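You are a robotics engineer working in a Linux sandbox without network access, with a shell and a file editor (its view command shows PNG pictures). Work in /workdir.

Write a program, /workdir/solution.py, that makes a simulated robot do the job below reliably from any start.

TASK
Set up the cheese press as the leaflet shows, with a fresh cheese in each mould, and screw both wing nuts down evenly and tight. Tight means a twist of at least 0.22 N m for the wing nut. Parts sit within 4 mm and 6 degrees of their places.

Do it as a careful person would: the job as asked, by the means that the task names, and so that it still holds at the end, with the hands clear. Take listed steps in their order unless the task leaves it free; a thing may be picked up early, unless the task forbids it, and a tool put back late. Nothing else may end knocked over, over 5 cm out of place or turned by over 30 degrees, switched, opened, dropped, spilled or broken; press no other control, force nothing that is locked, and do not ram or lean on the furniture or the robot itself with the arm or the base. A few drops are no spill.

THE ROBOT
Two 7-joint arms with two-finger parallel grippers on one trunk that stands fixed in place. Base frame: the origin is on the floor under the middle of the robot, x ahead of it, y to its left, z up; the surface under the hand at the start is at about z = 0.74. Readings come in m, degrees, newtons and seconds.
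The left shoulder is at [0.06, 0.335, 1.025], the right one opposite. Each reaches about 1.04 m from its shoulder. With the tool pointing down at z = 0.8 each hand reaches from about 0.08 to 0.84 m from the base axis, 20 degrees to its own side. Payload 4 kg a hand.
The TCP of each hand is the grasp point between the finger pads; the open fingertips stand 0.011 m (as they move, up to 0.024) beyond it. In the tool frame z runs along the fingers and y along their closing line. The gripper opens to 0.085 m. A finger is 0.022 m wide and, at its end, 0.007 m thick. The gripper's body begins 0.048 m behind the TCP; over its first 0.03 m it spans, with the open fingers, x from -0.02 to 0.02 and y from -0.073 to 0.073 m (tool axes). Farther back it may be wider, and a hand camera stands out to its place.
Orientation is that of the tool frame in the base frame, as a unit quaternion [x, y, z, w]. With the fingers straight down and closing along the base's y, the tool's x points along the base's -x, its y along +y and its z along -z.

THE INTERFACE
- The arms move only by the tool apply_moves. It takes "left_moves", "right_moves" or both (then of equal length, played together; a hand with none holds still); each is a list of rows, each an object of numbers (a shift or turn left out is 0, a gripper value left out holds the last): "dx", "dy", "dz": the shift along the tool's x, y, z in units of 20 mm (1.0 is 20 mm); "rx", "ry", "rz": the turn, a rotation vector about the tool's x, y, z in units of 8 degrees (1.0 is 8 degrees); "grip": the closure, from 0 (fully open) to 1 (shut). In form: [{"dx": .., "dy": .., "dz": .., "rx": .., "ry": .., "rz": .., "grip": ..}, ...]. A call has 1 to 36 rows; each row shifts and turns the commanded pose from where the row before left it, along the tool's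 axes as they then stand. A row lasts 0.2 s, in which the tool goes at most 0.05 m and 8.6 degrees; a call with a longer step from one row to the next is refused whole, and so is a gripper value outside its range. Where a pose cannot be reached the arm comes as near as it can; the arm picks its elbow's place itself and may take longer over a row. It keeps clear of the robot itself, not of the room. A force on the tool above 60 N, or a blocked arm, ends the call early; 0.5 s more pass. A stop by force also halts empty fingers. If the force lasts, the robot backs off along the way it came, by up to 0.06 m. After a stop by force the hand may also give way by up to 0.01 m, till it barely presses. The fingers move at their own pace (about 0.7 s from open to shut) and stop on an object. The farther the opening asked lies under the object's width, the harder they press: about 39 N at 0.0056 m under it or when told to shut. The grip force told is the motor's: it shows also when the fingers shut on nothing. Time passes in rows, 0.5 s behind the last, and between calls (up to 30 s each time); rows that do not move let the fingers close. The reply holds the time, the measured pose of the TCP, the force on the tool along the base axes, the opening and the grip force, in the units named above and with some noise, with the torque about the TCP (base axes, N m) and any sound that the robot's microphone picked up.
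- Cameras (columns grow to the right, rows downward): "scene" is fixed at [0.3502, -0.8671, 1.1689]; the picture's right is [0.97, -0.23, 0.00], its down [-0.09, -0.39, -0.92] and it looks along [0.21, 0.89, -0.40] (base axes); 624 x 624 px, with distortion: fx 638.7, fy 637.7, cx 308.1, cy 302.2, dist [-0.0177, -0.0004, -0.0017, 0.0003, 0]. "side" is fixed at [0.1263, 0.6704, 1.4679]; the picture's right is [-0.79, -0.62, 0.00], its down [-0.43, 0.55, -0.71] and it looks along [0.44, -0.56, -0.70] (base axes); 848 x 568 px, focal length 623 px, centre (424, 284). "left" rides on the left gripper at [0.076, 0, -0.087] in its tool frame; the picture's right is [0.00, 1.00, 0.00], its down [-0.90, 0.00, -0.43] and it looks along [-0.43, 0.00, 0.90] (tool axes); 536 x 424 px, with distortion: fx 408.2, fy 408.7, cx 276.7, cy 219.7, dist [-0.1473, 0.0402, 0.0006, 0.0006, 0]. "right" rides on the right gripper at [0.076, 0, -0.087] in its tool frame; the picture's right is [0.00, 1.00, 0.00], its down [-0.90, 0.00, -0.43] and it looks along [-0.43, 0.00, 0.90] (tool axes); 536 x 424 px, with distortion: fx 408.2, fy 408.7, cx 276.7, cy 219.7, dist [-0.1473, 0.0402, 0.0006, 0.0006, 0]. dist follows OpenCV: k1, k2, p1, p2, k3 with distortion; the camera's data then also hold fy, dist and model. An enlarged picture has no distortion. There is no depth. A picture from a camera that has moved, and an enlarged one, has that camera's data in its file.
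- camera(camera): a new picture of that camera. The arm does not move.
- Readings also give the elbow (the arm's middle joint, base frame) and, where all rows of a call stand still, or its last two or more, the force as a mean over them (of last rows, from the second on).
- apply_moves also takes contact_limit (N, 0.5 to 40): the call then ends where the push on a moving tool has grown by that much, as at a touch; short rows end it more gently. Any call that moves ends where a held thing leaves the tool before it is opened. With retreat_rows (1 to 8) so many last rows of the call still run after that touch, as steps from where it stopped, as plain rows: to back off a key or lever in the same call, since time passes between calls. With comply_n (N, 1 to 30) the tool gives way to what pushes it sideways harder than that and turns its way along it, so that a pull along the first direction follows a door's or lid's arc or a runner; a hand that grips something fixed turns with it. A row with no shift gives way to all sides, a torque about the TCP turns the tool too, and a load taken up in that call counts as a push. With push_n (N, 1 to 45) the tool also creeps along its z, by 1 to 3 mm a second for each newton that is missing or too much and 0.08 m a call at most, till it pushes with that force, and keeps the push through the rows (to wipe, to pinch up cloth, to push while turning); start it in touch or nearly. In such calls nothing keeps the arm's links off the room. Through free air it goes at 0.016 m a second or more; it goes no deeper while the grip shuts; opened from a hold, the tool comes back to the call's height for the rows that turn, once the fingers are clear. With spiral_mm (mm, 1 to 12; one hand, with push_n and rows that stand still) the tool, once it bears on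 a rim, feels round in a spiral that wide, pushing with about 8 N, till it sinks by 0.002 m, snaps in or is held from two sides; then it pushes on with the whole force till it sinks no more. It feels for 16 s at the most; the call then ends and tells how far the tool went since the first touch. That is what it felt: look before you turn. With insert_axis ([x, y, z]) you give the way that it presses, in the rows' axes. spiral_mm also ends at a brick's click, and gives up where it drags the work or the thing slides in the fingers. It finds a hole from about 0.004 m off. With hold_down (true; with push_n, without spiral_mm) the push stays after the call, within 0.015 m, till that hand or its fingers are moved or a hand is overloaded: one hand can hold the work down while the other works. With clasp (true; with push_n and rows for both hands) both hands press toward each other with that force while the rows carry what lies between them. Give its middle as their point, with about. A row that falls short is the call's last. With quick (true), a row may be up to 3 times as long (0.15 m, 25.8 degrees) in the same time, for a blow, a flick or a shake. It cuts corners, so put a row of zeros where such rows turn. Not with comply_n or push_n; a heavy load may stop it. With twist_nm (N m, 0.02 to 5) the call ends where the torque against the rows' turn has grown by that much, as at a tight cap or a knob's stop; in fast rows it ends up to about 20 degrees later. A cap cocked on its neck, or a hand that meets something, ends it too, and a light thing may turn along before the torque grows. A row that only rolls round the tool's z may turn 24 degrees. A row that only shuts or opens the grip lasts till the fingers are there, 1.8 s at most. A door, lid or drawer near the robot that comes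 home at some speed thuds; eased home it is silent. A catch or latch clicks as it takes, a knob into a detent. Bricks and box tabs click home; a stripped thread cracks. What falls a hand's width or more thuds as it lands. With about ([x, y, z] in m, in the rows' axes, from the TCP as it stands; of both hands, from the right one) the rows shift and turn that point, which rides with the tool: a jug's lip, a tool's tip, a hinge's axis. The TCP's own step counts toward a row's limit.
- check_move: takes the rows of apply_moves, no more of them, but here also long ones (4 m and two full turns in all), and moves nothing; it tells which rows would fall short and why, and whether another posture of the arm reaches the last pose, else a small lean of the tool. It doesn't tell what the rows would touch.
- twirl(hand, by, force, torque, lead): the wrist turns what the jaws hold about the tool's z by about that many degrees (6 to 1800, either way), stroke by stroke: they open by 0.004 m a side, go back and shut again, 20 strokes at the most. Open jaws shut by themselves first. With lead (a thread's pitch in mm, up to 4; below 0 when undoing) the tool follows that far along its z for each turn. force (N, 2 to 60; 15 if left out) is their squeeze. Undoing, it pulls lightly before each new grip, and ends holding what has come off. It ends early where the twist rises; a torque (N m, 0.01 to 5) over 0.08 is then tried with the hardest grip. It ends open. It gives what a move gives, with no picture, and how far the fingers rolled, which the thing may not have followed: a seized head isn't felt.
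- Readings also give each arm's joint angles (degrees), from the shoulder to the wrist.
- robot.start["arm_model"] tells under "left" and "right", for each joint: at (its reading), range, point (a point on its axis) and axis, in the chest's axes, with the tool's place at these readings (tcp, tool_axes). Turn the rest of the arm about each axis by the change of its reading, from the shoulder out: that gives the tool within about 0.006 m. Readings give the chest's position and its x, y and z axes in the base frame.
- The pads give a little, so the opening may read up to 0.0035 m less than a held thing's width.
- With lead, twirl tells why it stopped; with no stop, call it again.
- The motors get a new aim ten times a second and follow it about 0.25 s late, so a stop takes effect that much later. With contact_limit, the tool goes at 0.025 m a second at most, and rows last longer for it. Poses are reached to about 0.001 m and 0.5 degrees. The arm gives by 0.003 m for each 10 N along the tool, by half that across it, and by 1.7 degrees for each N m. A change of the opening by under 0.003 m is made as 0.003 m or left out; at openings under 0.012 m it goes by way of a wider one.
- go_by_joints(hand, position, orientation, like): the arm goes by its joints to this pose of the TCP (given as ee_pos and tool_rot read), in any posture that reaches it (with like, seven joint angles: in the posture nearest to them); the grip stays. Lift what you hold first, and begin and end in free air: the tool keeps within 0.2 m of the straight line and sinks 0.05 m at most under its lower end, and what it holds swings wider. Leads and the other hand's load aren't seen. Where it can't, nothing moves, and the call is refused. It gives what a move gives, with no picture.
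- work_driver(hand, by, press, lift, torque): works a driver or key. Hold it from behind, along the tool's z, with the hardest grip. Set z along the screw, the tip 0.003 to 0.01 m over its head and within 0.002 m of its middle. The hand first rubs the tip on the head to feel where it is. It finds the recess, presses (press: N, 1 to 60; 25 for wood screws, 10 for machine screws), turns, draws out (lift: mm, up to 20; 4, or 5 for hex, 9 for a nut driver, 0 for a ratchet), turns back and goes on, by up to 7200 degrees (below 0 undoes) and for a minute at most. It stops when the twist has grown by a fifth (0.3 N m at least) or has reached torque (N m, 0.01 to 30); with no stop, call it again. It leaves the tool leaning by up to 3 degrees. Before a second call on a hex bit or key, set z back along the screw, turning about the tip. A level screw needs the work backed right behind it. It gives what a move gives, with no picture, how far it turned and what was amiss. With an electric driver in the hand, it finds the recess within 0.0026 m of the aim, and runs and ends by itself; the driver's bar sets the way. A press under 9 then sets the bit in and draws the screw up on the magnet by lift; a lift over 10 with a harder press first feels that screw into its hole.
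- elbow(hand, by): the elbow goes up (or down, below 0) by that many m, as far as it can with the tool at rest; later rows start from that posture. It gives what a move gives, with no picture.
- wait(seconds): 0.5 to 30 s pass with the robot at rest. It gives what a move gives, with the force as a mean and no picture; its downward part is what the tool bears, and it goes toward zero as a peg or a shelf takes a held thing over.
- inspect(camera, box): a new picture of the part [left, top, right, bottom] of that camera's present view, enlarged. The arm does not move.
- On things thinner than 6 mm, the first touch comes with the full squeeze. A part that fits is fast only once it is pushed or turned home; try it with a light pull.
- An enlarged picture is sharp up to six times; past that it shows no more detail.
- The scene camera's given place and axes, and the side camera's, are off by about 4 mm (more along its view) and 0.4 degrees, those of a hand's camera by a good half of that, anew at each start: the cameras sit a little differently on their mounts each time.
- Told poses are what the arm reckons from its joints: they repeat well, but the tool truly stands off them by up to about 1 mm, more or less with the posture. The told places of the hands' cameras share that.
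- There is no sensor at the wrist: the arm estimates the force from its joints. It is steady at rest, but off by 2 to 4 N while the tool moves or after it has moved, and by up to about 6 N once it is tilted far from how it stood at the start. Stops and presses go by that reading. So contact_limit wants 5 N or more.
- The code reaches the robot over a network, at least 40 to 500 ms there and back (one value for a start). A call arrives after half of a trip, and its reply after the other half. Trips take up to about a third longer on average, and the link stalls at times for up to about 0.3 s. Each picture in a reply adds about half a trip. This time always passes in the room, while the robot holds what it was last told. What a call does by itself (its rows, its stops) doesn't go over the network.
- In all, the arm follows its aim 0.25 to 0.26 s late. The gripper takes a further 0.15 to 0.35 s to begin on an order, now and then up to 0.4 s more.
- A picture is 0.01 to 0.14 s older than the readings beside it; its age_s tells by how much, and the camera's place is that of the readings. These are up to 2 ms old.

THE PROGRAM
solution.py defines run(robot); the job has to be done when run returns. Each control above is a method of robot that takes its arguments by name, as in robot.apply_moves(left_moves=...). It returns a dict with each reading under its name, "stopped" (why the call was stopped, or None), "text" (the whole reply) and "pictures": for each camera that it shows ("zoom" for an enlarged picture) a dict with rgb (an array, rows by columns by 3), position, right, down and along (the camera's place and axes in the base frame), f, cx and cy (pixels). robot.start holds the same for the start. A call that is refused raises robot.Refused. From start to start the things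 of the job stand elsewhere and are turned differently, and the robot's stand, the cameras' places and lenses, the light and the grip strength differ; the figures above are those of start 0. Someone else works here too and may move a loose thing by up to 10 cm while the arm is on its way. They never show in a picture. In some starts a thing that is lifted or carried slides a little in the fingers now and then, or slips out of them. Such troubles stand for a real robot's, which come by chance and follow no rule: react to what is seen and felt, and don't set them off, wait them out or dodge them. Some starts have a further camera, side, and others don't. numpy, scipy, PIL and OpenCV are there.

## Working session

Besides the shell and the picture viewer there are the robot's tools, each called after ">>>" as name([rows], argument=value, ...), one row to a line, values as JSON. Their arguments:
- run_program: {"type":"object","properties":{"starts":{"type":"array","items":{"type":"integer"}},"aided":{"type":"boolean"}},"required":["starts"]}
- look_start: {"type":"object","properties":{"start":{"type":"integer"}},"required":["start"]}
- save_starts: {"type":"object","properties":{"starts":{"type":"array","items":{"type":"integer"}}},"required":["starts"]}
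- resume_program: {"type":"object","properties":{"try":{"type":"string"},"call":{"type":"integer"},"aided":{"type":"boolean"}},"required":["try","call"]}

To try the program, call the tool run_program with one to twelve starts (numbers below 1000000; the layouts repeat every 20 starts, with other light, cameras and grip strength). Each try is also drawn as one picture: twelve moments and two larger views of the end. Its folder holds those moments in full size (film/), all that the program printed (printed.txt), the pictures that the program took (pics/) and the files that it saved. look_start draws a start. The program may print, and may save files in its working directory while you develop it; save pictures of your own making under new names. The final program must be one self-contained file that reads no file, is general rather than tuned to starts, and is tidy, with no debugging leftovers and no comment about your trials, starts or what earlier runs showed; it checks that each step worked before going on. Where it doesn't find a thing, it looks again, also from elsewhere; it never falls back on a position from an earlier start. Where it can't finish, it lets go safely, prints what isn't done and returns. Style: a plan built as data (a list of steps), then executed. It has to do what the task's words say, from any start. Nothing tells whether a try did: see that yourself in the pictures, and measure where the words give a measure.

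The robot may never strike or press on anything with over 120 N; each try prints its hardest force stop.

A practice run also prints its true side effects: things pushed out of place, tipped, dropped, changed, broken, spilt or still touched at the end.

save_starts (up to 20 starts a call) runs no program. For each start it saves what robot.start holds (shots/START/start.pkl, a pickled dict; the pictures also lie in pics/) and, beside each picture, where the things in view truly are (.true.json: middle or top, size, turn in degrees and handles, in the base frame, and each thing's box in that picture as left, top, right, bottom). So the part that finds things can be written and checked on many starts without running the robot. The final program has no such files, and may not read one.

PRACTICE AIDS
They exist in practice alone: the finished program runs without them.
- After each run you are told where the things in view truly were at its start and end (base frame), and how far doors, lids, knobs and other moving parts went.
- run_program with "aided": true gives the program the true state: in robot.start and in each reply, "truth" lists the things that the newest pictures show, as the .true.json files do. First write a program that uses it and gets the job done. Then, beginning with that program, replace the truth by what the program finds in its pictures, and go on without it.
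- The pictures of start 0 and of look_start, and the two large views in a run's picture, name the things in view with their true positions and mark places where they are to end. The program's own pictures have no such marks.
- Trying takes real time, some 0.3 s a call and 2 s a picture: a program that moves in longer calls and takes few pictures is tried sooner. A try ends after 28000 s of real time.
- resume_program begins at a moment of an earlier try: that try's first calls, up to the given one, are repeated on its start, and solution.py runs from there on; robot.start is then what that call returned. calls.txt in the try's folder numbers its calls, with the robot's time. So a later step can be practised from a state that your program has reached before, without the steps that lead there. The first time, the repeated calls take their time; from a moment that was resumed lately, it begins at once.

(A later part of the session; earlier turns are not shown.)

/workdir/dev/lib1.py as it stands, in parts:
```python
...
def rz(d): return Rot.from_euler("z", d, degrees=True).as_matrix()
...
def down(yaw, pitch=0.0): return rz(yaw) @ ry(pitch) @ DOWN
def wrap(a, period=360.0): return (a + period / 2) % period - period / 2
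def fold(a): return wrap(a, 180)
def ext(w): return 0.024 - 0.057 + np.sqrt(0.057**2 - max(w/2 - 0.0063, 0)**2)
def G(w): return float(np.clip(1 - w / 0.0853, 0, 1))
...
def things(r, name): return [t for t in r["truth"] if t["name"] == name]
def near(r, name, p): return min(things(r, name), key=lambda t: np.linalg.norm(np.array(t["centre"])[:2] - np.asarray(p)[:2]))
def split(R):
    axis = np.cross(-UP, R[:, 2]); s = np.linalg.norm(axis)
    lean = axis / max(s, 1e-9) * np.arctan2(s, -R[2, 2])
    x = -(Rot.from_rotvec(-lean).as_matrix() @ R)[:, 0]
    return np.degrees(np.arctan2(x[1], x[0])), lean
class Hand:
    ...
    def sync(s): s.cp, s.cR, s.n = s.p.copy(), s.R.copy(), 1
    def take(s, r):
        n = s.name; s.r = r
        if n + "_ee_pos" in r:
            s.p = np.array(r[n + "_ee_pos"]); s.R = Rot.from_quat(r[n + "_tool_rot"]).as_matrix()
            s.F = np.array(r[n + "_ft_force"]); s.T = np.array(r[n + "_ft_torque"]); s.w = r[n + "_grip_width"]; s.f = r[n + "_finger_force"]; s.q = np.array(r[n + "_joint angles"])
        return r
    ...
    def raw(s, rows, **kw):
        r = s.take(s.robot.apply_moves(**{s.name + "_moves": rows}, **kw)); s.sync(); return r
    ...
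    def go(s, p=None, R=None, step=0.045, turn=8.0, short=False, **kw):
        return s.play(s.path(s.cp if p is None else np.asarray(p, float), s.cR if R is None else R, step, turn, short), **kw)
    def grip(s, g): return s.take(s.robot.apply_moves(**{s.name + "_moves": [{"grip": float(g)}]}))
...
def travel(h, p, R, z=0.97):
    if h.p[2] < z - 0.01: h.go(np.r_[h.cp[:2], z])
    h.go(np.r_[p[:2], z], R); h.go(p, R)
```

View /workdir/runs/014_start16/film.png

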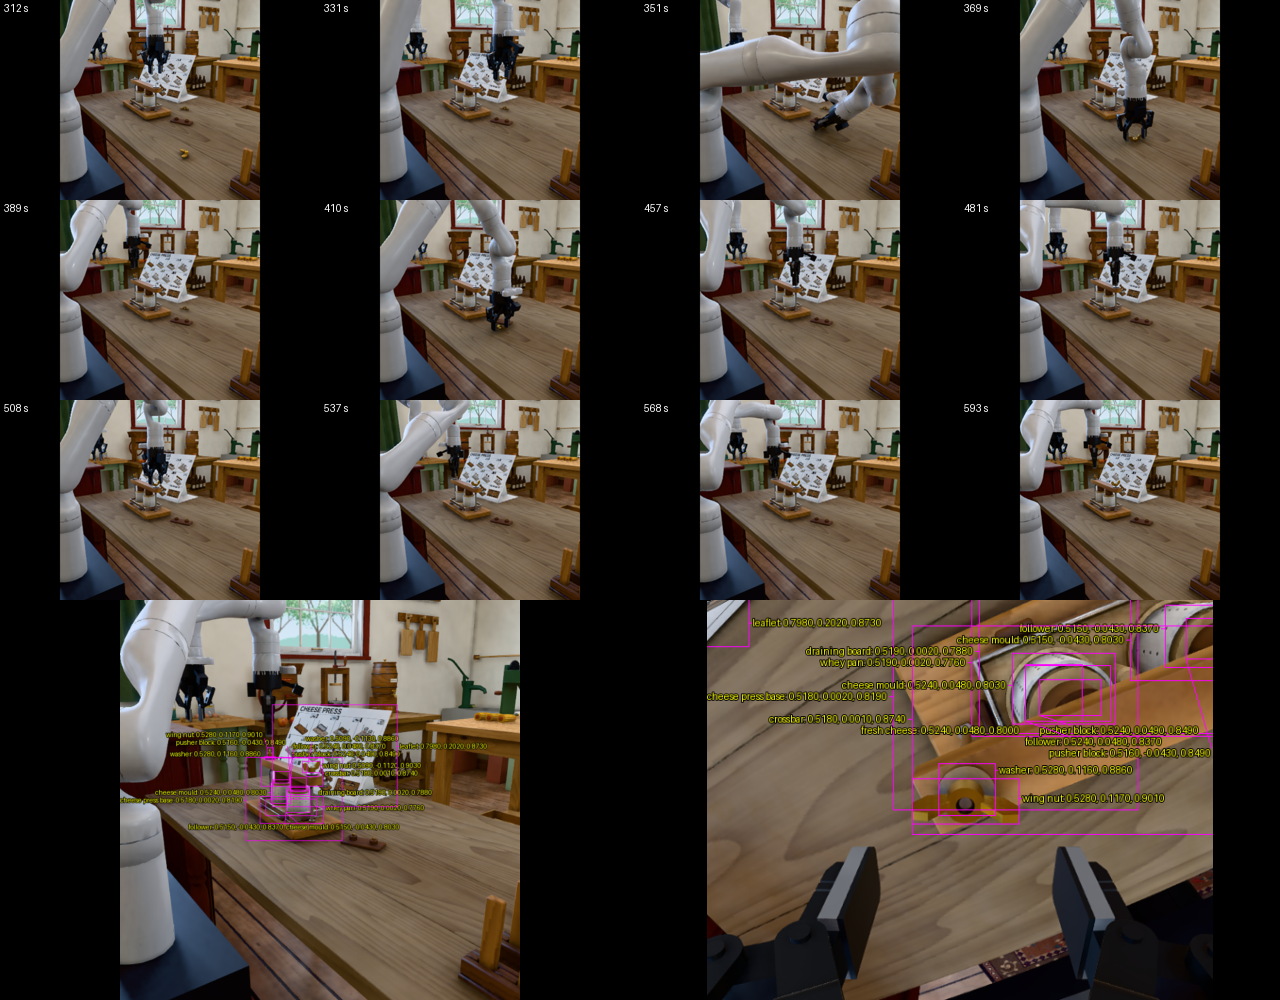

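```bash
cd /workdir; cat > dev/e13.py <<'E'
def run(robot):
    H = Hand(robot, "right"); keys = set(H.r)
    def nut(tag, at=None):
        t = near(H.r, "wing nut", H.p if at is None else at); B = things(H.r, "cheese press base")[0]; C = things(H.r, "crossbar")[0]
        print(tag, "z", t["foot_top_z"][0], "yaw", t["yaw"], "F", H.F, "Tz", H.T[2], "w", H.w, "z", H.p[2], "hy %.1f" % split(H.R)[0], "| base", B["centre"][:2], B["yaw"], "bar", C["foot_top_z"], (H.r["stopped"] or "")[:30], [k for k in set(H.r) - keys if "joints allow" not in k and "mean" not in k]); return t
    B = things(H.r, "cheese press base")[0]; b = np.array(B["centre"])[:2]; U = rz(fold(B["yaw"] - 90))[:2, 1]
    for k in (-1, 1):
        at = b + k * 0.115 * U; t = nut("start", at)
        yaw = wrap(t["yaw"] - 90 + 30, 180) - 30
        travel(H, np.r_[at, t["foot_top_z"][0] + 0.008 + ext(0.048)], down(yaw)); H.grip(1); t = nut("shut")
        while t["foot_top_z"][0] > 0.8895:
            r = H.raw([{"rz": 2.8125, "dz": 0.0625 / 16}] * 8, twist_nm=0.35); t = nut("turn")
            H.raw([{"grip": G(0.06)}] + [{"rz": -2.8125}] * 8 + [{"grip": 1.0}])
        done = False
        for i in range(8):
            nut("shut")
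            for j in range(9):
                r = H.raw([{"rz": 1.25, "dz": 0.0625 / 36}] * 2, twist_nm=0.35); nut("  step")
                if abs(H.T[2]) > 0.3 or r["stopped"]: done = True; break
            if done: break
            H.raw([{"grip": G(0.06)}] + [{"rz": -2.8125}] * 8 + [{"grip": 1.0}])
        H.take(robot.wait(seconds=1)); nut("wait"); H.grip(G(0.06)); nut("open"); H.take(robot.wait(seconds=1)); nut("wait")
        H.go(np.r_[H.cp[:2], 0.97])
E
cat dev/lib1.py dev/e13.py > solution.py
```

```text
(no output)
```

>>> resume_program(try="014_start16", call=338, aided=true)

```text
start 16: the program ran to its end; ended at 763 s after 90 calls; force stops 0; side effects: none; picture: runs/015_start16/film.png
truly, at the start (base frame, m): cheese press base middle [0.519, 0.002, 0.819], turned -95.0 degrees; whey pan middle [0.359, 0.103, 0.75], turned -89.0 degrees; draining board middle [0.37, -0.09, 0.758], turned -90.0 degrees; cheese mould middle [0.318, 0.291, 0.765], turned -81.0 degrees; fresh cheese middle [0.47, 0.414, 0.762], turned -119.0 degrees; follower middle [0.614, 0.239, 0.755], turned -121.0 degrees; pusher block middle [0.447, -0.229, 0.755], turned -144.0 degrees; washer middle [0.547, -0.22, 0.759], turned -67.0 degrees; cheese mould middle [0.366, 0.379, 0.765], turned 105.0 degrees; fresh cheese middle [0.41, 0.269, 0.762], turned -101.0 degrees; follower middle [0.589, 0.354, 0.755], turned -21.0 degrees; pusher block middle [0.459, -0.386, 0.755], turned -151.0 degrees; washer middle [0.566, -0.266, 0.759], turned -67.0 degrees; crossbar middle [0.658, -0.305, 0.75], turned 88.0 degrees; wing nut middle [0.379, -0.456, 0.749], turned -125.0 degrees; wing nut middle [0.682, -0.125, 0.749], turned -51.0 degrees
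truly, at the end (base frame, m): cheese press base middle [0.517, 0.002, 0.819], turned -95.0 degrees; whey pan middle [0.517, 0.002, 0.775], turned -95.0 degrees; draining board middle [0.518, 0.002, 0.787], turned -95.0 degrees; cheese mould middle [0.513, -0.043, 0.802], turned -86.0 degrees; follower middle [0.514, -0.043, 0.837], turned -127.0 degrees; pusher block middle [0.52, 0.047, 0.848], turned -149.0 degrees; washer middle [0.529, 0.116, 0.886], turned -73.0 degrees; cheese mould middle [0.521, 0.048, 0.803], turned 101.0 degrees; fresh cheese middle [0.523, 0.048, 0.8], turned -107.0 degrees; follower middle [0.521, 0.047, 0.837], turned -27.0 degrees; pusher block middle [0.514, -0.043, 0.848], turned -156.0 degrees; washer middle [0.507, -0.113, 0.885], turned -73.0 degrees; crossbar middle [0.517, 0.002, 0.873], turned 85.0 degrees; wing nut middle [0.528, 0.117, 0.899], turned 21.0 degrees; wing nut middle [0.507, -0.112, 0.898], turned -169.0 degrees; leaflet middle [0.798, 0.202, 0.873], turned -83.0 degrees
9 yaw -121.0 F [-1.9 -1.5  0.1] Tz -0.12 w 0.0481 z 0.9186 hy -30.9 | base [0.518, 0.002] -95.0 bar [0.863, 0.885]  []
  step z 0.888 yaw -141.0 F [ 1.2 -0.6  0.6] Tz 0.03 w 0.0481 z 0.9185 hy -50.8 | base [0.518, 0.002] -95.0 bar [0.863, 0.885]  []
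  step z 0.888 yaw -161.0 F [1.5 1.3 0.3] Tz -0.05 w 0.0481 z 0.9185 hy -70.4 | base [0.518, 0.002] -95.0 bar [0.863, 0.885]  []
  step z 0.888 yaw 179.0 F [ 2.1 -0.1 -0.2] Tz 0.07 w 0.0481 z 0.9184 hy -90.5 | base [0.518, 0.002] -95.0 bar [0.863, 0.885]  []
  step z 0.888 yaw 159.0 F [1.7 0.4 0.1] Tz 0.09 w 0.0481 z 0.9186 hy -110.5 | base [0.518, 0.002] -95.0 bar [0.863, 0.884]  []
  step z 0.888 yaw 139.0 F [1.2 0.4 0.8] Tz 0.14 w 0.0481 z 0.9186 hy -130.7 | base [0.518, 0.002] -95.0 bar [0.863, 0.884]  []
  step z 0.888 yaw 119.0 F [1.9 1.  0.6] Tz 0.11 w 0.0481 z 0.9185 hy -150.5 | base [0.518, 0.002] -95.0 bar [0.863, 0.884]  []
  step z 0.888 yaw 99.0 F [ 1.7 -1.  -0.5] Tz 0.08 w 0.0481 z 0.9185 hy -170.4 | base [0.518, 0.002] -95.0 bar [0.863, 0.884]  []
  step z 0.888 yaw 79.0 F [ 2.1 -1.3 -0.3] Tz 0.18 w 0.0481 z 0.9182 hy 169.6 | base [0.517, 0.002] -95.0 bar [0.863, 0.884]  []
  step z 0.888 yaw 59.0 F [ 0.1 -3.1 -0.8] Tz 0.11 w 0.0481 z 0.9181 hy 149.5 | base [0.517, 0.002] -95.0 bar [0.863, 0.884]  []
shut z 0.888 yaw 59.0 F [ 0.  -2.3  2.4] Tz -0.01 w 0.0481 z 0.9185 hy -30.6 | base [0.517, 0.002] -95.0 bar [0.863, 0.884]  []
  step z 0.888 yaw 40.0 F [ 1.7 -0.4  2.3] Tz 0.14 w 0.0481 z 0.9184 hy -50.4 | base [0.517, 0.002] -95.0 bar [0.863, 0.884]  []
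  step z 0.888 yaw 20.0 F [ 1.2 -1.2  2.4] Tz 0.18 w 0.0481 z 0.9183 hy -70.5 | base [0.517, 0.002] -95.0 bar [0.863, 0.884]  []
  step z 0.888 yaw 0.0 F [2.8 0.1 2.3] Tz 0.25 w 0.0481 z 0.9183 hy -90.4 | base [0.517, 0.002] -95.0 bar [0.863, 0.884]  []
  step z 0.888 yaw 0.0 F [ 2.2 -2.   0. ] Tz -0.06 w 0.0459 z 0.9178 hy -110.8 | base [0.517, 0.002] -95.0 bar [0.863, 0.884]  []
  step z 0.888 yaw 20.0 F [ 1.1 -2.1  2.2] Tz -0.1 w 0.0173 z 0.9182 hy -131.2 | base [0.517, 0.002] -95.0 bar [0.863, 0.884] stopped in row 2 (right hand): ['stopped in row 2 (right hand)']
wait z 0.888 yaw 21.0 F [-0.4 -2.1  1.8] Tz -0.06 w 0.0173 z 0.9182 hy -131.3 | base [0.517, 0.002] -95.0 bar [0.863, 0.884]  []
open z 0.888 yaw 21.0 F [-0.7 -1.8  1.5] Tz -0.01 w 0.0599 z 0.9182 hy -131.4 | base [0.517, 0.002] -95.0 bar [0.863, 0.884]  []
wait z 0.888 yaw 21.0 F [-0.8 -2.   1.4] Tz -0.02 w 0.0599 z 0.9182 hy -131.4 | base [0.517, 0.002] -95.0 bar [0.863, 0.884]  []
```

```bash
cd /workdir; cut -c1-170 runs/015_start16/printed.txt
```

```text
start z 0.892 yaw 180.0 F [-1.4 -1.4 -1. ] Tz -0.07 w 0.0605 z 0.9706 hy 151.3 | base [0.518, 0.002] -95.0 bar [0.864, 0.884]  []
shut z 0.892 yaw 179.0 F [ 4.4 -2.5  0.8] Tz -0.07 w 0.0481 z 0.9216 hy -90.2 | base [0.518, 0.002] -95.0 bar [0.864, 0.884]  []
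turn z 0.891 yaw -1.0 F [ 4.3 -2.3  1.9] Tz -0.05 w 0.0481 z 0.9211 hy 89.5 | base [0.518, 0.002] -95.0 bar [0.864, 0.884]  []
turn z 0.89 yaw 179.0 F [ 0.  -2.6  2.5] Tz 0.02 w 0.0481 z 0.9203 hy 89.8 | base [0.518, 0.002] -95.0 bar [0.864, 0.884]  []
turn z 0.89 yaw -1.0 F [-3.7 -6.1  0.7] Tz -0.12 w 0.0481 z 0.9194 hy 89.6 | base [0.518, 0.002] -95.0 bar [0.864, 0.884]  []
turn z 0.889 yaw 179.0 F [-1.6 -6.   0.8] Tz 0.02 w 0.0481 z 0.9186 hy 89.5 | base [0.518, 0.002] -95.0 bar [0.864, 0.884]  []
shut z 0.889 yaw 179.0 F [-2.7 -3.5  0. ] Tz -0.13 w 0.0481 z 0.9181 hy -90.2 | base [0.518, 0.002] -95.0 bar [0.864, 0.884]  []
  step z 0.889 yaw 159.0 F [-2.7 -4.9  1.4] Tz -0.11 w 0.0481 z 0.9181 hy -110.2 | base [0.518, 0.002] -95.0 bar [0.864, 0.884]  []
  step z 0.889 yaw 139.0 F [-5.8 -4.4 -0.1] Tz -0.06 w 0.0481 z 0.918 hy -130.3 | base [0.518, 0.002] -95.0 bar [0.864, 0.884]  []
  step z 0.889 yaw 119.0 F [-3.2 -4.8  1.5] Tz 0.02 w 0.0481 z 0.9179 hy -150.2 | base [0.518, 0.002] -95.0 bar [0.864, 0.884]  []
  step z 0.889 yaw 99.0 F [-2.  -3.8  0.3] Tz 0.0 w 0.0481 z 0.9179 hy -169.9 | base [0.518, 0.002] -95.0 bar [0.864, 0.884]  []
  step z 0.889 yaw 79.0 F [-3.  -3.3  0. ] Tz -0.02 w 0.0481 z 0.9178 hy 169.8 | base [0.518, 0.002] -95.0 bar [0.864, 0.884]  []
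  step z 0.889 yaw 59.0 F [-3.8 -1.   0.5] Tz -0.03 w 0.0481 z 0.9177 hy 149.7 | base [0.518, 0.002] -95.0 bar [0.864, 0.884]  []
  step z 0.889 yaw 39.0 F [-3.7 -1.2  0.3] Tz -0.07 w 0.0481 z 0.9176 hy 129.7 | base [0.518, 0.002] -95.0 bar [0.864, 0.884]  []
  step z 0.889 yaw 19.0 F [-2.  -2.9  0.1] Tz -0.06 w 0.0481 z 0.9176 hy 109.7 | base [0.518, 0.002] -95.0 bar [0.864, 0.884]  []
  step z 0.889 yaw -1.0 F [-0.3 -0.7  0. ] Tz -0.01 w 0.0481 z 0.9175 hy 89.8 | base [0.518, 0.002] -95.0 bar [0.864, 0.884]  []
shut z 0.889 yaw -1.0 F [-0.7 -1.5 -0.4] Tz -0.13 w 0.0481 z 0.9178 hy -90.2 | base [0.518, 0.002] -95.0 bar [0.864, 0.884]  []
  step z 0.889 yaw -21.0 F [ 0.  -1.6  0.5] Tz -0.15 w 0.0481 z 0.9178 hy -110.1 | base [0.518, 0.002] -95.0 bar [0.864, 0.884]  []
  step z 0.888 yaw -42.0 F [-0.3 -2.6  0.7] Tz -0.1 w 0.0481 z 0.9177 hy -130.3 | base [0.518, 0.002] -95.0 bar [0.864, 0.884]  []
  step z 0.888 yaw -62.0 F [ 0.  -2.1  0.1] Tz -0.11 w 0.0481 z 0.9176 hy -150.3 | base [0.518, 0.002] -95.0 bar [0.864, 0.884]  []
  step z 0.888 yaw -82.0 F [ 1.  -2.7 -0.2] Tz -0.03 w 0.0481 z 0.9176 hy -170.2 | base [0.518, 0.002] -95.0 bar [0.864, 0.884]  []
  step z 0.888 yaw -101.0 F [ 0.3 -1.2  0.7] Tz -0.03 w 0.0481 z 0.9175 hy 169.8 | base [0.518, 0.002] -95.0 bar [0.864, 0.884]  []
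  step z 0.888 yaw -122.0 F [-0.9 -1.1  0.9] Tz -0.1 w 0.0481 z 0.9175 hy 149.9 | base [0.518, 0.002] -95.0 bar [0.864, 0.884]  []
  step z 0.888 yaw -141.0 F [-1.9 -1.6  0.6] Tz -0.09 w 0.0481 z 0.9174 hy 129.9 | base [0.518, 0.002] -95.0 bar [0.864, 0.884]  []
  step z 0.888 yaw -162.0 F [-0.6 -2.6  0.4] Tz 0.0 w 0.0481 z 0.9173 hy 109.7 | base [0.518, 0.002] -95.0 bar [0.864, 0.884]  []
  step z 0.888 yaw 179.0 F [-0.3 -1.5  0.7] Tz -0.11 w 0.0481 z 0.9173 hy 89.8 | base [0.518, 0.002] -95.0 bar [0.864, 0.884]  []
shut z 0.888 yaw 179.0 F [ 1.7 -1.   0.3] Tz -0.03 w 0.0481 z 0.9191 hy -90.2 | base [0.518, 0.002] -95.0 bar [0.864, 0.884]  []
  step z 0.888 yaw 159.0 F [1.4 1.4 1. ] Tz 0.02 w 0.0481 z 0.919 hy -110.1 | base [0.518, 0.002] -95.0 bar [0.864, 0.884]  []
  step z 0.888 yaw 139.0 F [ 0.7 -1.1  0.9] Tz 0.05 w 0.0481 z 0.9189 hy -129.9 | base [0.518, 0.002] -95.0 bar [0.864, 0.884]  []
  step z 0.888 yaw 119.0 F [ 3.   0.3 -1.5] Tz -0.01 w 0.0481 z 0.9189 hy -150.3 | base [0.518, 0.002] -95.0 bar [0.864, 0.884]  []
  step z 0.888 yaw 98.0 F [ 1.  -3.7  2.8] Tz -0.04 w 0.0481 z 0.9188 hy -170.2 | base [0.518, 0.002] -95.0 bar [0.864, 0.884]  []
  step z 0.888 yaw 78.0 F [ 0.8 -2.9  4.6] Tz -0.02 w 0.0481 z 0.9189 hy 169.7 | base [0.518, 0.002] -95.0 bar [0.863, 0.885]  []
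  step z 0.888 yaw 59.0 F [ 1.7 -3.3  3.2] Tz -0.07 w 0.0481 z 0.9189 hy 149.7 | base [0.518, 0.002] -95.0 bar [0.863, 0.885]  []
  step z 0.887 yaw 38.0 F [ 1.6 -4.   2.3] Tz 0.05 w 0.0481 z 0.9188 hy 129.7 | base [0.518, 0.002] -95.0 bar [0.863, 0.885]  []
  step z 0.887 yaw 18.0 F [ 2.8 -4.   4. ] Tz -0.03 w 0.0481 z 0.9187 hy 109.5 | base [0.518, 0.002] -95.0 bar [0.863, 0.886]  []
  step z 0.887 yaw -1.0 F [ 1.7 -4.   3.7] Tz 0.04 w 0.0481 z 0.9187 hy 89.8 | base [0.518, 0.002] -95.0 bar [0.863, 0.886]  []
shut z 0.887 yaw -2.0 F [-0.5 -1.4 -0.3] Tz -0.01 w 0.0481 z 0.9184 hy -90.0 | base [0.518, 0.002] -95.0 bar [0.863, 0.886]  []
  step z 0.887 yaw -22.0 F [-1.  -1.4 -0.8] Tz -0.07 w 0.0481 z 0.9183 hy -110.2 | base [0.518, 0.002] -95.0 bar [0.863, 0.886]  []
  step z 0.887 yaw -42.0 F [-0.6 -2.3  0.3] Tz -0.09 w 0.0481 z 0.9182 hy -130.2 | base [0.518, 0.002] -95.0 bar [0.863, 0.886]  []
  step z 0.887 yaw -62.0 F [ 0.2 -1.5  0.4] Tz 0.04 w 0.0481 z 0.9182 hy -150.2 | base [0.518, 0.002] -95.0 bar [0.863, 0.886]  []
  step z 0.887 yaw -82.0 F [ 0.5 -2.4  0.7] Tz -0.04 w 0.0481 z 0.9181 hy -170.2 | base [0.518, 0.002] -95.0 bar [0.863, 0.886]  []
  step z 0.887 yaw -102.0 F [ 0.8 -2.6 -0.3] Tz 0.03 w 0.0481 z 0.918 hy 169.6 | base [0.518, 0.002] -95.0 bar [0.863, 0.886]  []
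  step z 0.887 yaw -122.0 F [-0.6 -1.8 -0.3] Tz 0.09 w 0.0481 z 0.918 hy 149.7 | base [0.518, 0.002] -95.0 bar [0.863, 0.886]  []
  step z 0.887 yaw -142.0 F [-1.2 -2.5 -1.2] Tz 0.17 w 0.0481 z 0.9179 hy 129.9 | base [0.518, 0.002] -95.0 bar [0.862, 0.886]  []
  step z 0.887 yaw -162.0 F [ 1.  -1.9  0.1] Tz 0.17 w 0.0481 z 0.9179 hy 109.8 | base [0.518, 0.002] -95.0 bar [0.862, 0.886]  []
  step z 0.887 yaw 179.0 F [-0.3 -2.2 -0.4] Tz 0.1 w 0.0481 z 0.9179 hy 90.2 | base [0.518, 0.002] -95.0 bar [0.862, 0.886]  []
shut z 0.887 yaw 179.0 F [-0.6 -1.8 -0.6] Tz -0.09 w 0.0481 z 0.9182 hy -90.2 | base [0.518, 0.002] -95.0 bar [0.862, 0.886]  []
  step z 0.887 yaw 169.0 F [-0.6 -0.9  0.4] Tz -0.23 w 0.0481 z 0.9182 hy -99.7 | base [0.518, 0.002] -95.0 bar [0.862, 0.886] stopped in row 2 (right hand): ['stopped in
wait z 0.887 yaw 170.0 F [-0.5 -1.5  1.1] Tz -0.1 w 0.0481 z 0.9182 hy -99.4 | base [0.518, 0.002] -95.0 bar [0.862, 0.886]  []
open z 0.887 yaw 170.0 F [-0.2 -1.2  0.5] Tz -0.02 w 0.0605 z 0.9182 hy -99.4 | base [0.518, 0.002] -95.0 bar [0.862, 0.886]  []
wait z 0.887 yaw 170.0 F [-0.1 -1.1  0.6] Tz -0.02 w 0.0605 z 0.9182 hy -99.4 | base [0.518, 0.002] -95.0 bar [0.862, 0.886]  []
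start z 0.89 yaw -121.0 F [-0.8 -1.3  0.4] Tz -0.01 w 0.0605 z 0.9704 hy -99.4 | base [0.518, 0.002] -95.0 bar [0.862, 0.886]  []
shut z 0.89 yaw -121.0 F [-0.1 -1.5  2.4] Tz -0.1 w 0.0481 z 0.9196 hy -30.5 | base [0.518, 0.002] -95.0 bar [0.862, 0.886]  []
turn z 0.889 yaw 59.0 F [ 1.  -1.5  1.7] Tz -0.07 w 0.0481 z 0.9191 hy 149.0 | base [0.518, 0.002] -95.0 bar [0.862, 0.885]  []
shut z 0.889 yaw 59.0 F [ 0.9 -0.9 -0.3] Tz -0.09 w 0.0481 z 0.9185 hy -30.6 | base [0.518, 0.002] -95.0 bar [0.862, 0.885]  []
  step z 0.889 yaw 39.0 F [ 0.6 -1.2  0.7] Tz -0.11 w 0.0481 z 0.9184 hy -50.6 | base [0.518, 0.002] -95.0 bar [0.862, 0.885]  []
  step z 0.889 yaw 19.0 F [1.8 0.6 0. ] Tz 0.13 w 0.0481 z 0.9184 hy -70.7 | base [0.518, 0.002] -95.0 bar [0.862, 0.885]  []
  step z 0.889 yaw -2.0 F [ 0.7  0.  -0.1] Tz -0.04 w 0.0481 z 0.9183 hy -91.0 | base [0.518, 0.002] -95.0 bar [0.862, 0.885]  []
  step z 0.889 yaw -21.0 F [1.2 2.6 1.1] Tz 0.05 w 0.0481 z 0.9183 hy -110.8 | base [0.518, 0.002] -95.0 bar [0.863, 0.885]  []
  step z 0.889 yaw -41.0 F [ 1.1  0.8 -0.7] Tz 0.11 w 0.0481 z 0.9182 hy -130.8 | base [0.518, 0.002] -95.0 bar [0.863, 0.885]  []
  step z 0.889 yaw -61.0 F [1.1 0.  0.1] Tz 0.04 w 0.0481 z 0.9181 hy -150.8 | base [0.518, 0.002] -95.0 bar [0.863, 0.885]  []
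  step z 0.889 yaw -81.0 F [ 0.3 -0.6  0.3] Tz 0.1 w 0.0481 z 0.9181 hy -170.8 | base [0.518, 0.002] -95.0 bar [0.863, 0.885]  []
  step z 0.889 yaw -101.0 F [ 0.1 -1.1 -0.4] Tz 0.1 w 0.0481 z 0.918 hy 169.2 | base [0.518, 0.002] -95.0 bar [0.863, 0.885]  []
  step z 0.889 yaw -121.0 F [-0.9 -1.6 -0.3] Tz 0.09 w 0.0481 z 0.9178 hy 149.1 | base [0.518, 0.002] -95.0 bar [0.863, 0.885]  []
shut z 0.889 yaw -121.0 F [-1.9 -1.5  0.1] Tz -0.12 w 0.0481 z 0.9186 hy -30.9 | base [0.518, 0.002] -95.0 bar [0.863, 0.885]  []
  step z 0.888 yaw -141.0 F [ 1.2 -0.6  0.6] Tz 0.03 w 0.0481 z 0.9185 hy -50.8 | base [0.518, 0.002] -95.0 bar [0.863, 0.885]  []
  step z 0.888 yaw -161.0 F [1.5 1.3 0.3] Tz -0.05 w 0.0481 z 0.9185 hy -70.4 | base [0.518, 0.002] -95.0 bar [0.863, 0.885]  []
  step z 0.888 yaw 179.0 F [ 2.1 -0.1 -0.2] Tz 0.07 w 0.0481 z 0.9184 hy -90.5 | base [0.518, 0.002] -95.0 bar [0.863, 0.885]  []
  step z 0.888 yaw 159.0 F [1.7 0.4 0.1] Tz 0.09 w 0.0481 z 0.9186 hy -110.5 | base [0.518, 0.002] -95.0 bar [0.863, 0.884]  []
  step z 0.888 yaw 139.0 F [1.2 0.4 0.8] Tz 0.14 w 0.0481 z 0.9186 hy -130.7 | base [0.518, 0.002] -95.0 bar [0.863, 0.884]  []
  step z 0.888 yaw 119.0 F [1.9 1.  0.6] Tz 0.11 w 0.0481 z 0.9185 hy -150.5 | base [0.518, 0.002] -95.0 bar [0.863, 0.884]  []
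  step z 0.888 yaw 99.0 F [ 1.7 -1.  -0.5] Tz 0.08 w 0.0481 z 0.9185 hy -170.4 | base [0.518, 0.002] -95.0 bar [0.863, 0.884]  []
  step z 0.888 yaw 79.0 F [ 2.1 -1.3 -0.3] Tz 0.18 w 0.0481 z 0.9182 hy 169.6 | base [0.517, 0.002] -95.0 bar [0.863, 0.884]  []
  step z 0.888 yaw 59.0 F [ 0.1 -3.1 -0.8] Tz 0.11 w 0.0481 z 0.9181 hy 149.5 | base [0.517, 0.002] -95.0 bar [0.863, 0.884]  []
shut z 0.888 yaw 59.0 F [ 0.  -2.3  2.4] Tz -0.01 w 0.0481 z 0.9185 hy -30.6 | base [0.517, 0.002] -95.0 bar [0.863, 0.884]  []
  step z 0.888 yaw 40.0 F [ 1.7 -0.4  2.3] Tz 0.14 w 0.0481 z 0.9184 hy -50.4 | base [0.517, 0.002] -95.0 bar [0.863, 0.884]  []
  step z 0.888 yaw 20.0 F [ 1.2 -1.2  2.4] Tz 0.18 w 0.0481 z 0.9183 hy -70.5 | base [0.517, 0.002] -95.0 bar [0.863, 0.884]  []
  step z 0.888 yaw 0.0 F [2.8 0.1 2.3] Tz 0.25 w 0.0481 z 0.9183 hy -90.4 | base [0.517, 0.002] -95.0 bar [0.863, 0.884]  []
  step z 0.888 yaw 0.0 F [ 2.2 -2.   0. ] Tz -0.06 w 0.0459 z 0.9178 hy -110.8 | base [0.517, 0.002] -95.0 bar [0.863, 0.884]  []
  step z 0.888 yaw 20.0 F [ 1.1 -2.1  2.2] Tz -0.1 w 0.0173 z 0.9182 hy -131.2 | base [0.517, 0.002] -95.0 bar [0.863, 0.884] stopped in row 2 (right hand): ['stopped in 
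wait z 0.888 yaw 21.0 F [-0.4 -2.1  1.8] Tz -0.06 w 0.0173 z 0.9182 hy -131.3 | base [0.517, 0.002] -95.0 bar [0.863, 0.884]  []
open z 0.888 yaw 21.0 F [-0.7 -1.8  1.5] Tz -0.01 w 0.0599 z 0.9182 hy -131.4 | base [0.517, 0.002] -95.0 bar [0.863, 0.884]  []
wait z 0.888 yaw 21.0 F [-0.8 -2.   1.4] Tz -0.02 w 0.0599 z 0.9182 hy -131.4 | base [0.517, 0.002] -95.0 bar [0.863, 0.884]  []
```

```bash
cd /workdir; tail -1 runs/015_start16/calls.txt; cat > dev/e14.py <<'E'
def run(robot):
    H = Hand(robot, "right"); keys = set(H.r)
    def nut(tag, at=None):
        t = near(H.r, "wing nut", H.p if at is None else at); B = things(H.r, "cheese press base")[0]; C = things(H.r, "crossbar")[0]
        print(tag, "z", t["foot_top_z"][0], "yaw", t["yaw"], "F", H.F, "Tz", H.T[2], "w", H.w, "hy %.1f" % split(H.R)[0], "| base", B["centre"][:2], B["yaw"], "bar", C["foot_top_z"], (H.r["stopped"] or "")[:200], {k: H.r[k] for k in set(H.r) - keys if "joints allow" not in k and "mean" not in k and "stopped" not in k}); return t
    B = things(H.r, "cheese press base")[0]; b = np.array(B["centre"])[:2]; U = rz(fold(B["yaw"] - 90))[:2, 1]
    for k, tq in ((1, 0.3), (-1, 0.3), (1, 0.5), (-1, 0.5)):
        at = b + k * 0.115 * U; t = nut("start", at)
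        yaw = wrap(t["yaw"], 180)
        H.grip(G(0.03)); travel(H, np.r_[t["centre"][:2], t["foot_top_z"][0] + 0.004 + ext(0.018)], down(yaw)); H.grip(1); t = nut("shut")
        t0 = H.r["clock"]; H.take(robot.twirl(hand="right", by=720, lead=1.25, torque=tq)); H.sync(); nut("twirl %.1f %.0fs" % (tq, H.r["clock"] - t0))
        H.go(np.r_[H.cp[:2], 0.97])
E
cat dev/lib1.py dev/e14.py > solution.py
```

```text
428 762.8 s apply_moves
```

>>> resume_program(try="015_start16", call=428, aided=true)

```text
start 16: the program ran to its end; ended at 844 s after 24 calls; force stops 0; side effects: none; picture: runs/016_start16/film.png
truly, at the start (base frame, m): cheese press base middle [0.519, 0.002, 0.819], turned -95.0 degrees; whey pan middle [0.359, 0.103, 0.75], turned -89.0 degrees; draining board middle [0.37, -0.09, 0.758], turned -90.0 degrees; cheese mould middle [0.318, 0.291, 0.765], turned -81.0 degrees; fresh cheese middle [0.47, 0.414, 0.762], turned -119.0 degrees; follower middle [0.614, 0.239, 0.755], turned -121.0 degrees; pusher block middle [0.447, -0.229, 0.755], turned -144.0 degrees; washer middle [0.547, -0.22, 0.759], turned -67.0 degrees; cheese mould middle [0.366, 0.379, 0.765], turned 105.0 degrees; fresh cheese middle [0.41, 0.269, 0.762], turned -101.0 degrees; follower middle [0.589, 0.354, 0.755], turned -21.0 degrees; pusher block middle [0.459, -0.386, 0.755], turned -151.0 degrees; washer middle [0.566, -0.266, 0.759], turned -67.0 degrees; crossbar middle [0.658, -0.305, 0.75], turned 88.0 degrees; wing nut middle [0.379, -0.456, 0.749], turned -125.0 degrees; wing nut middle [0.682, -0.125, 0.749], turned -51.0 degrees
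truly, at the end (base frame, m): cheese press base middle [0.517, 0.002, 0.819], turned -95.0 degrees; whey pan middle [0.518, 0.002, 0.775], turned -95.0 degrees; draining board middle [0.518, 0.002, 0.787], turned -95.0 degrees; cheese mould middle [0.513, -0.043, 0.802], turned -86.0 degrees; fresh cheese middle [0.515, -0.043, 0.799], turned -125.0 degrees; follower middle [0.514, -0.043, 0.837], turned -127.0 degrees; pusher block middle [0.52, 0.047, 0.848], turned -149.0 degrees; washer middle [0.529, 0.116, 0.886], turned -73.0 degrees; cheese mould middle [0.522, 0.048, 0.802], turned 101.0 degrees; follower middle [0.521, 0.047, 0.837], turned -27.0 degrees; pusher block middle [0.514, -0.043, 0.848], turned -156.0 degrees; washer middle [0.507, -0.113, 0.885], turned -73.0 degrees; crossbar middle [0.517, 0.002, 0.873], turned 85.0 degrees; wing nut middle [0.528, 0.117, 0.899], turned 0.0 degrees; wing nut middle [0.507, -0.112, 0.898], turned -173.0 degrees; washer rest middle [0.556, -0.243, 0.751], turned -67.0 degrees
start z 0.888 yaw 21.0 F [-1.1 -1.4  0.5] Tz -0.05 w 0.0599 hy -131.3 | base [0.517, 0.002] -95.0 bar [0.863, 0.884]  {}
shut z 0.888 yaw 21.0 F [-2.  -0.8  1.3] Tz -0.08 w 0.0181 hy 20.9 | base [0.517, 0.002] -95.0 bar [0.863, 0.884]  {}
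twirl 0.3 14s z 0.888 yaw 0.0 F [-1.1 -1.8 -0.2] Tz -0.07 w 0.0281 hy 20.5 | base [0.517, 0.002] -95.0 bar [0.863, 0.884] the twist at the wrist rose to the torque asked for {'fingers rolled': 31.0, 'strokes': 2}
start z 0.887 yaw -169.0 F [-0.4 -3.2  0.7] Tz -0.07 w 0.0281 hy 20.5 | base [0.517, 0.002] -95.0 bar [0.863, 0.884]  {}
shut z 0.887 yaw -169.0 F [-1.1 -4.2  1.4] Tz -0.11 w 0.0181 hy 10.9 | base [0.517, 0.002] -95.0 bar [0.863, 0.884]  {}
twirl 0.3 12s z 0.887 yaw -169.0 F [-0.7 -2.7  1.2] Tz 0.01 w 0.0281 hy -15.1 | base [0.517, 0.002] -95.0 bar [0.863, 0.884] the twist at the wrist rose to the torque asked for {'fingers rolled': 22.0, 'strokes': 2}
start z 0.888 yaw 0.0 F [-0.7 -2.9  0.1] Tz -0.12 w 0.0281 hy -15.1 | base [0.517, 0.002] -95.0 bar [0.863, 0.884]  {}
shut z 0.888 yaw 0.0 F [ 0.1 -2.4  0.3] Tz -0.11 w 0.0181 hy -0.1 | base [0.517, 0.002] -95.0 bar [0.863, 0.884]  {}
twirl 0.5 12s z 0.888 yaw 0.0 F [-1.2 -1.8  0.2] Tz -0.08 w 0.0273 hy -30.5 | base [0.517, 0.002] -95.0 bar [0.863, 0.884] the twist at the wrist rose to the torque asked for {'fingers rolled': 21.0, 'strokes': 2}
start z 0.887 yaw -169.0 F [-1.9 -3.5 -1.5] Tz -0.01 w 0.0273 hy -30.5 | base [0.517, 0.002] -95.0 bar [0.863, 0.884]  {}
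shut z 0.887 yaw -169.0 F [-0.1 -2.3  0.1] Tz -0.11 w 0.0181 hy 11.0 | base [0.517, 0.002] -95.0 bar [0.863, 0.884]  {}
twirl 0.5 12s z 0.887 yaw -173.0 F [-0.9 -2.8  1.1] Tz -0.15 w 0.0273 hy -23.0 | base [0.517, 0.002] -95.0 bar [0.863, 0.884] the twist at the wrist rose to the torque asked for {'fingers rolled': 21.0, 'strokes': 2}
```

```bash
cd /workdir; cut -c1-520 runs/016_start16/printed.txt
```

```text
start z 0.888 yaw 21.0 F [-1.1 -1.4  0.5] Tz -0.05 w 0.0599 hy -131.3 | base [0.517, 0.002] -95.0 bar [0.863, 0.884]  {}
shut z 0.888 yaw 21.0 F [-2.  -0.8  1.3] Tz -0.08 w 0.0181 hy 20.9 | base [0.517, 0.002] -95.0 bar [0.863, 0.884]  {}
twirl 0.3 14s z 0.888 yaw 0.0 F [-1.1 -1.8 -0.2] Tz -0.07 w 0.0281 hy 20.5 | base [0.517, 0.002] -95.0 bar [0.863, 0.884] the twist at the wrist rose to the torque asked for {'fingers rolled': 31.0, 'strokes': 2}
start z 0.887 yaw -169.0 F [-0.4 -3.2  0.7] Tz -0.07 w 0.0281 hy 20.5 | base [0.517, 0.002] -95.0 bar [0.863, 0.884]  {}
shut z 0.887 yaw -169.0 F [-1.1 -4.2  1.4] Tz -0.11 w 0.0181 hy 10.9 | base [0.517, 0.002] -95.0 bar [0.863, 0.884]  {}
twirl 0.3 12s z 0.887 yaw -169.0 F [-0.7 -2.7  1.2] Tz 0.01 w 0.0281 hy -15.1 | base [0.517, 0.002] -95.0 bar [0.863, 0.884] the twist at the wrist rose to the torque asked for {'fingers rolled': 22.0, 'strokes': 2}
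start z 0.888 yaw 0.0 F [-0.7 -2.9  0.1] Tz -0.12 w 0.0281 hy -15.1 | base [0.517, 0.002] -95.0 bar [0.863, 0.884]  {}
shut z 0.888 yaw 0.0 F [ 0.1 -2.4  0.3] Tz -0.11 w 0.0181 hy -0.1 | base [0.517, 0.002] -95.0 bar [0.863, 0.884]  {}
twirl 0.5 12s z 0.888 yaw 0.0 F [-1.2 -1.8  0.2] Tz -0.08 w 0.0273 hy -30.5 | base [0.517, 0.002] -95.0 bar [0.863, 0.884] the twist at the wrist rose to the torque asked for {'fingers rolled': 21.0, 'strokes': 2}
start z 0.887 yaw -169.0 F [-1.9 -3.5 -1.5] Tz -0.01 w 0.0273 hy -30.5 | base [0.517, 0.002] -95.0 bar [0.863, 0.884]  {}
shut z 0.887 yaw -169.0 F [-0.1 -2.3  0.1] Tz -0.11 w 0.0181 hy 11.0 | base [0.517, 0.002] -95.0 bar [0.863, 0.884]  {}
twirl 0.5 12s z 0.887 yaw -173.0 F [-0.9 -2.8  1.1] Tz -0.15 w 0.0273 hy -23.0 | base [0.517, 0.002] -95.0 bar [0.863, 0.884] the twist at the wrist rose to the torque asked for {'fingers rolled': 21.0, 'strokes': 2}
```

```bash
cd /workdir; tail -1 runs/016_start16/calls.txt; cat > dev/e15.py <<'E'
def run(robot):
    H = Hand(robot, "right"); keys = set(H.r)
    def nut(tag, at=None):
        t = near(H.r, "wing nut", H.p if at is None else at); B = things(H.r, "cheese press base")[0]; C = things(H.r, "crossbar")[0]
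        print(tag, t["yaw"], "F", H.F, "Tz", H.T[2], "w", H.w, H.f, "hy %.1f" % split(H.R)[0], "|", B["centre"][:2], B["yaw"], (H.r["stopped"] or "")[:200], {k: H.r[k] for k in set(H.r) - keys if "joints allow" not in k and "mean" not in k and "stopped" not in k}); return t
    B = things(H.r, "cheese press base")[0]; b = np.array(B["centre"])[:2]; U = rz(fold(B["yaw"] - 90))[:2, 1]
    for k in (1, -1):
        at = b + k * 0.115 * U; t = nut("start", at)
        yaw = wrap(t["yaw"], 180)
        H.grip(G(0.03)); travel(H, np.r_[t["centre"][:2], t["foot_top_z"][0] + 0.004 + ext(0.018)], down(yaw)); H.grip(1); t = nut("shut")
        for i in range(20):
            H.raw([{"rz": 0.5}]); nut(" ")
            if H.T[2] > 1.3: break
        H.grip(G(0.04)); nut("open"); H.sync()
        H.go(np.r_[H.cp[:2], 0.97])
E
cat dev/lib1.py dev/e15.py > solution.py
```

```text
452 844.3 s apply_moves
```

>>> resume_program(try="016_start16", call=452, aided=true)

```text
start 16: the program ran to its end; ended at 898 s after 52 calls; force stops 0; side effects: none; picture: runs/017_start16/film.png
truly, at the start (base frame, m): cheese press base middle [0.519, 0.002, 0.819], turned -95.0 degrees; whey pan middle [0.359, 0.103, 0.75], turned -89.0 degrees; draining board middle [0.37, -0.09, 0.758], turned -90.0 degrees; cheese mould middle [0.318, 0.291, 0.765], turned -81.0 degrees; fresh cheese middle [0.47, 0.414, 0.762], turned -119.0 degrees; follower middle [0.614, 0.239, 0.755], turned -121.0 degrees; pusher block middle [0.447, -0.229, 0.755], turned -144.0 degrees; washer middle [0.547, -0.22, 0.759], turned -67.0 degrees; cheese mould middle [0.366, 0.379, 0.765], turned 105.0 degrees; fresh cheese middle [0.41, 0.269, 0.762], turned -101.0 degrees; follower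 middle [0.589, 0.354, 0.755], turned -21.0 degrees; pusher block middle [0.459, -0.386, 0.755], turned -151.0 degrees; washer middle [0.566, -0.266, 0.759], turned -67.0 degrees; crossbar middle [0.658, -0.305, 0.75], turned 88.0 degrees; wing nut middle [0.379, -0.456, 0.749], turned -125.0 degrees; wing nut middle [0.682, -0.125, 0.749], turned -51.0 degrees
truly, at the end (base frame, m): cheese press base middle [0.438, 0.044, 0.819], turned -141.0 degrees; whey pan middle [0.438, 0.044, 0.775], turned -142.0 degrees; draining board middle [0.439, 0.044, 0.787], turned -141.0 degrees; cheese mould middle [0.403, 0.015, 0.802], turned -131.0 degrees; follower middle [0.403, 0.015, 0.837], turned -173.0 degrees; pusher block middle [0.472, 0.074, 0.848], turned 164.0 degrees; washer middle [0.528, 0.115, 0.886], turned -119.0 degrees; cheese mould middle [0.474, 0.073, 0.802], turned 55.0 degrees; follower middle [0.473, 0.073, 0.837], turned -73.0 degrees; pusher block middle [0.403, 0.015, 0.848], turned 158.0 degrees; washer middle [0.348, -0.028, 0.885], turned -119.0 degrees; crossbar middle [0.437, 0.044, 0.873], turned 39.0 degrees; wing nut middle [0.528, 0.116, 0.899], turned -46.0 degrees; wing nut middle [0.348, -0.028, 0.898], turned 96.0 degrees; washer rest middle [0.556, -0.243, 0.751], turned -67.0 degrees; leaflet middle [0.798, 0.202, 0.873], turned -83.0 degrees
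0 F [ 0.2 -4.1 -0.4] Tz 0.67 w 0.0181 36.5 hy -62.9 | [0.461, 0.023] -126.0  {}
  -35.0 F [-1.4 -8.8  0. ] Tz 0.63 w 0.0181 36.4 hy -66.8 | [0.454, 0.027] -129.0  {}
  -38.0 F [ 0.8 -5.3  0.2] Tz 0.65 w 0.0181 36.5 hy -70.5 | [0.449, 0.034] -133.0  {}
  -43.0 F [-0.3 -4.   0.9] Tz 0.54 w 0.0181 36.6 hy -74.8 | [0.443, 0.04] -137.0  {}
  -46.0 F [-1.8 -5.8  0.8] Tz 0.81 w 0.0184 36.6 hy -78.6 | [0.438, 0.043] -141.0  {}
open -46.0 F [-0.3 -2.4 -0.2] Tz -0.07 w 0.04 0.1 hy -78.6 | [0.438, 0.043] -141.0  {}
start 141.0 F [-0.7 -2.3 -1. ] Tz -0.06 w 0.04 0.1 hy -79.6 | [0.438, 0.043] -141.0  {}
shut 141.0 F [-2.1 -4.9  1.3] Tz 0.01 w 0.0181 36.8 hy -39.8 | [0.438, 0.043] -141.0  {}
  141.0 F [-0.9 -5.   2. ] Tz 0.09 w 0.0181 36.8 hy -43.5 | [0.438, 0.043] -141.0  {}
  141.0 F [-2.  -5.   1.5] Tz 0.08 w 0.0175 36.8 hy -47.3 | [0.438, 0.043] -141.0  {}
  141.0 F [-2.8 -5.4  1.4] Tz -0.08 w 0.0175 36.7 hy -51.6 | [0.438, 0.043] -141.0  {}
  141.0 F [-2.3 -4.4  1.4] Tz -0.05 w 0.0173 37.3 hy -55.4 | [0.438, 0.043] -141.0  {}
  141.0 F [-3.5 -4.6  0.9] Tz 0.05 w 0.0167 36.7 hy -59.3 | [0.438, 0.043] -141.0  {}
  141.0 F [-2.4 -6.4  1.6] Tz 0.3 w 0.0167 36.7 hy -62.8 | [0.438, 0.043] -141.0  {}
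  141.0 F [-0.9 -5.5  0.8] Tz 0.58 w 0.0173 36.6 hy -66.4 | [0.438, 0.043] -141.0  {}
  140.0 F [-0.9 -6.4  0.1] Tz 0.7 w 0.0181 36.8 hy -70.2 | [0.438, 0.043] -141.0  {}
  138.0 F [-1.  -4.4  1.6] Tz 0.59 w 0.0184 37.4 hy -74.0 | [0.438, 0.044] -141.0  {}
  135.0 F [-1.6 -2.  -1.1] Tz 0.67 w 0.0184 37.0 hy -78.1 | [0.438, 0.044] -141.0  {}
  131.0 F [-3.9 -1.4  0.1] Tz 0.88 w 0.0184 36.6 hy -81.8 | [0.438, 0.044] -141.0  {}
  127.0 F [-4.1 -1.1 -1.5] Tz 0.84 w 0.0184 36.7 hy -85.8 | [0.438, 0.044] -141.0  {}
  123.0 F [-4.2 -1.9  0.6] Tz 0.87 w 0.0184 36.5 hy -89.7 | [0.438, 0.044] -141.0  {}
  119.0 F [-3.4  0.  -0.8] Tz 0.84 w 0.0184 36.7 hy -93.7 | [0.438, 0.044] -141.0  {}
  115.0 F [-3.9 -1.4 -0.9] Tz 1.03 w 0.0184 37.3 hy -97.7 | [0.438, 0.044] -141.0  {}
  112.0 F [-1.5 -3.1 -0.2] Tz 1.08 w 0.0189 36.6 hy -101.6 | [0.438, 0.044] -141.0  {}
  108.0 F [-3.4 -1.9  1. ] Tz 1.04 w 0.0189 36.9 hy -105.5 | [0.438, 0.044] -141.0  {}
  104.0 F [-3.9 -3.2  0.5] Tz 1.15 w 0.0189 36.8 hy -109.6 | [0.438, 0.044] -141.0  {}
  100.0 F [-2.4 -0.3 -0.1] Tz 1.04 w 0.0189 36.9 hy -113.3 | [0.438, 0.044] -141.0  {}
  96.0 F [-3.5 -0.7  0.2] Tz 1.18 w 0.0189 36.8 hy -117.5 | [0.438, 0.044] -141.0  {}
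open 96.0 F [-1.8 -3.1  0.6] Tz -0.08 w 0.0397 0.0 hy -119.7 | [0.438, 0.044] -141.0  {}
```

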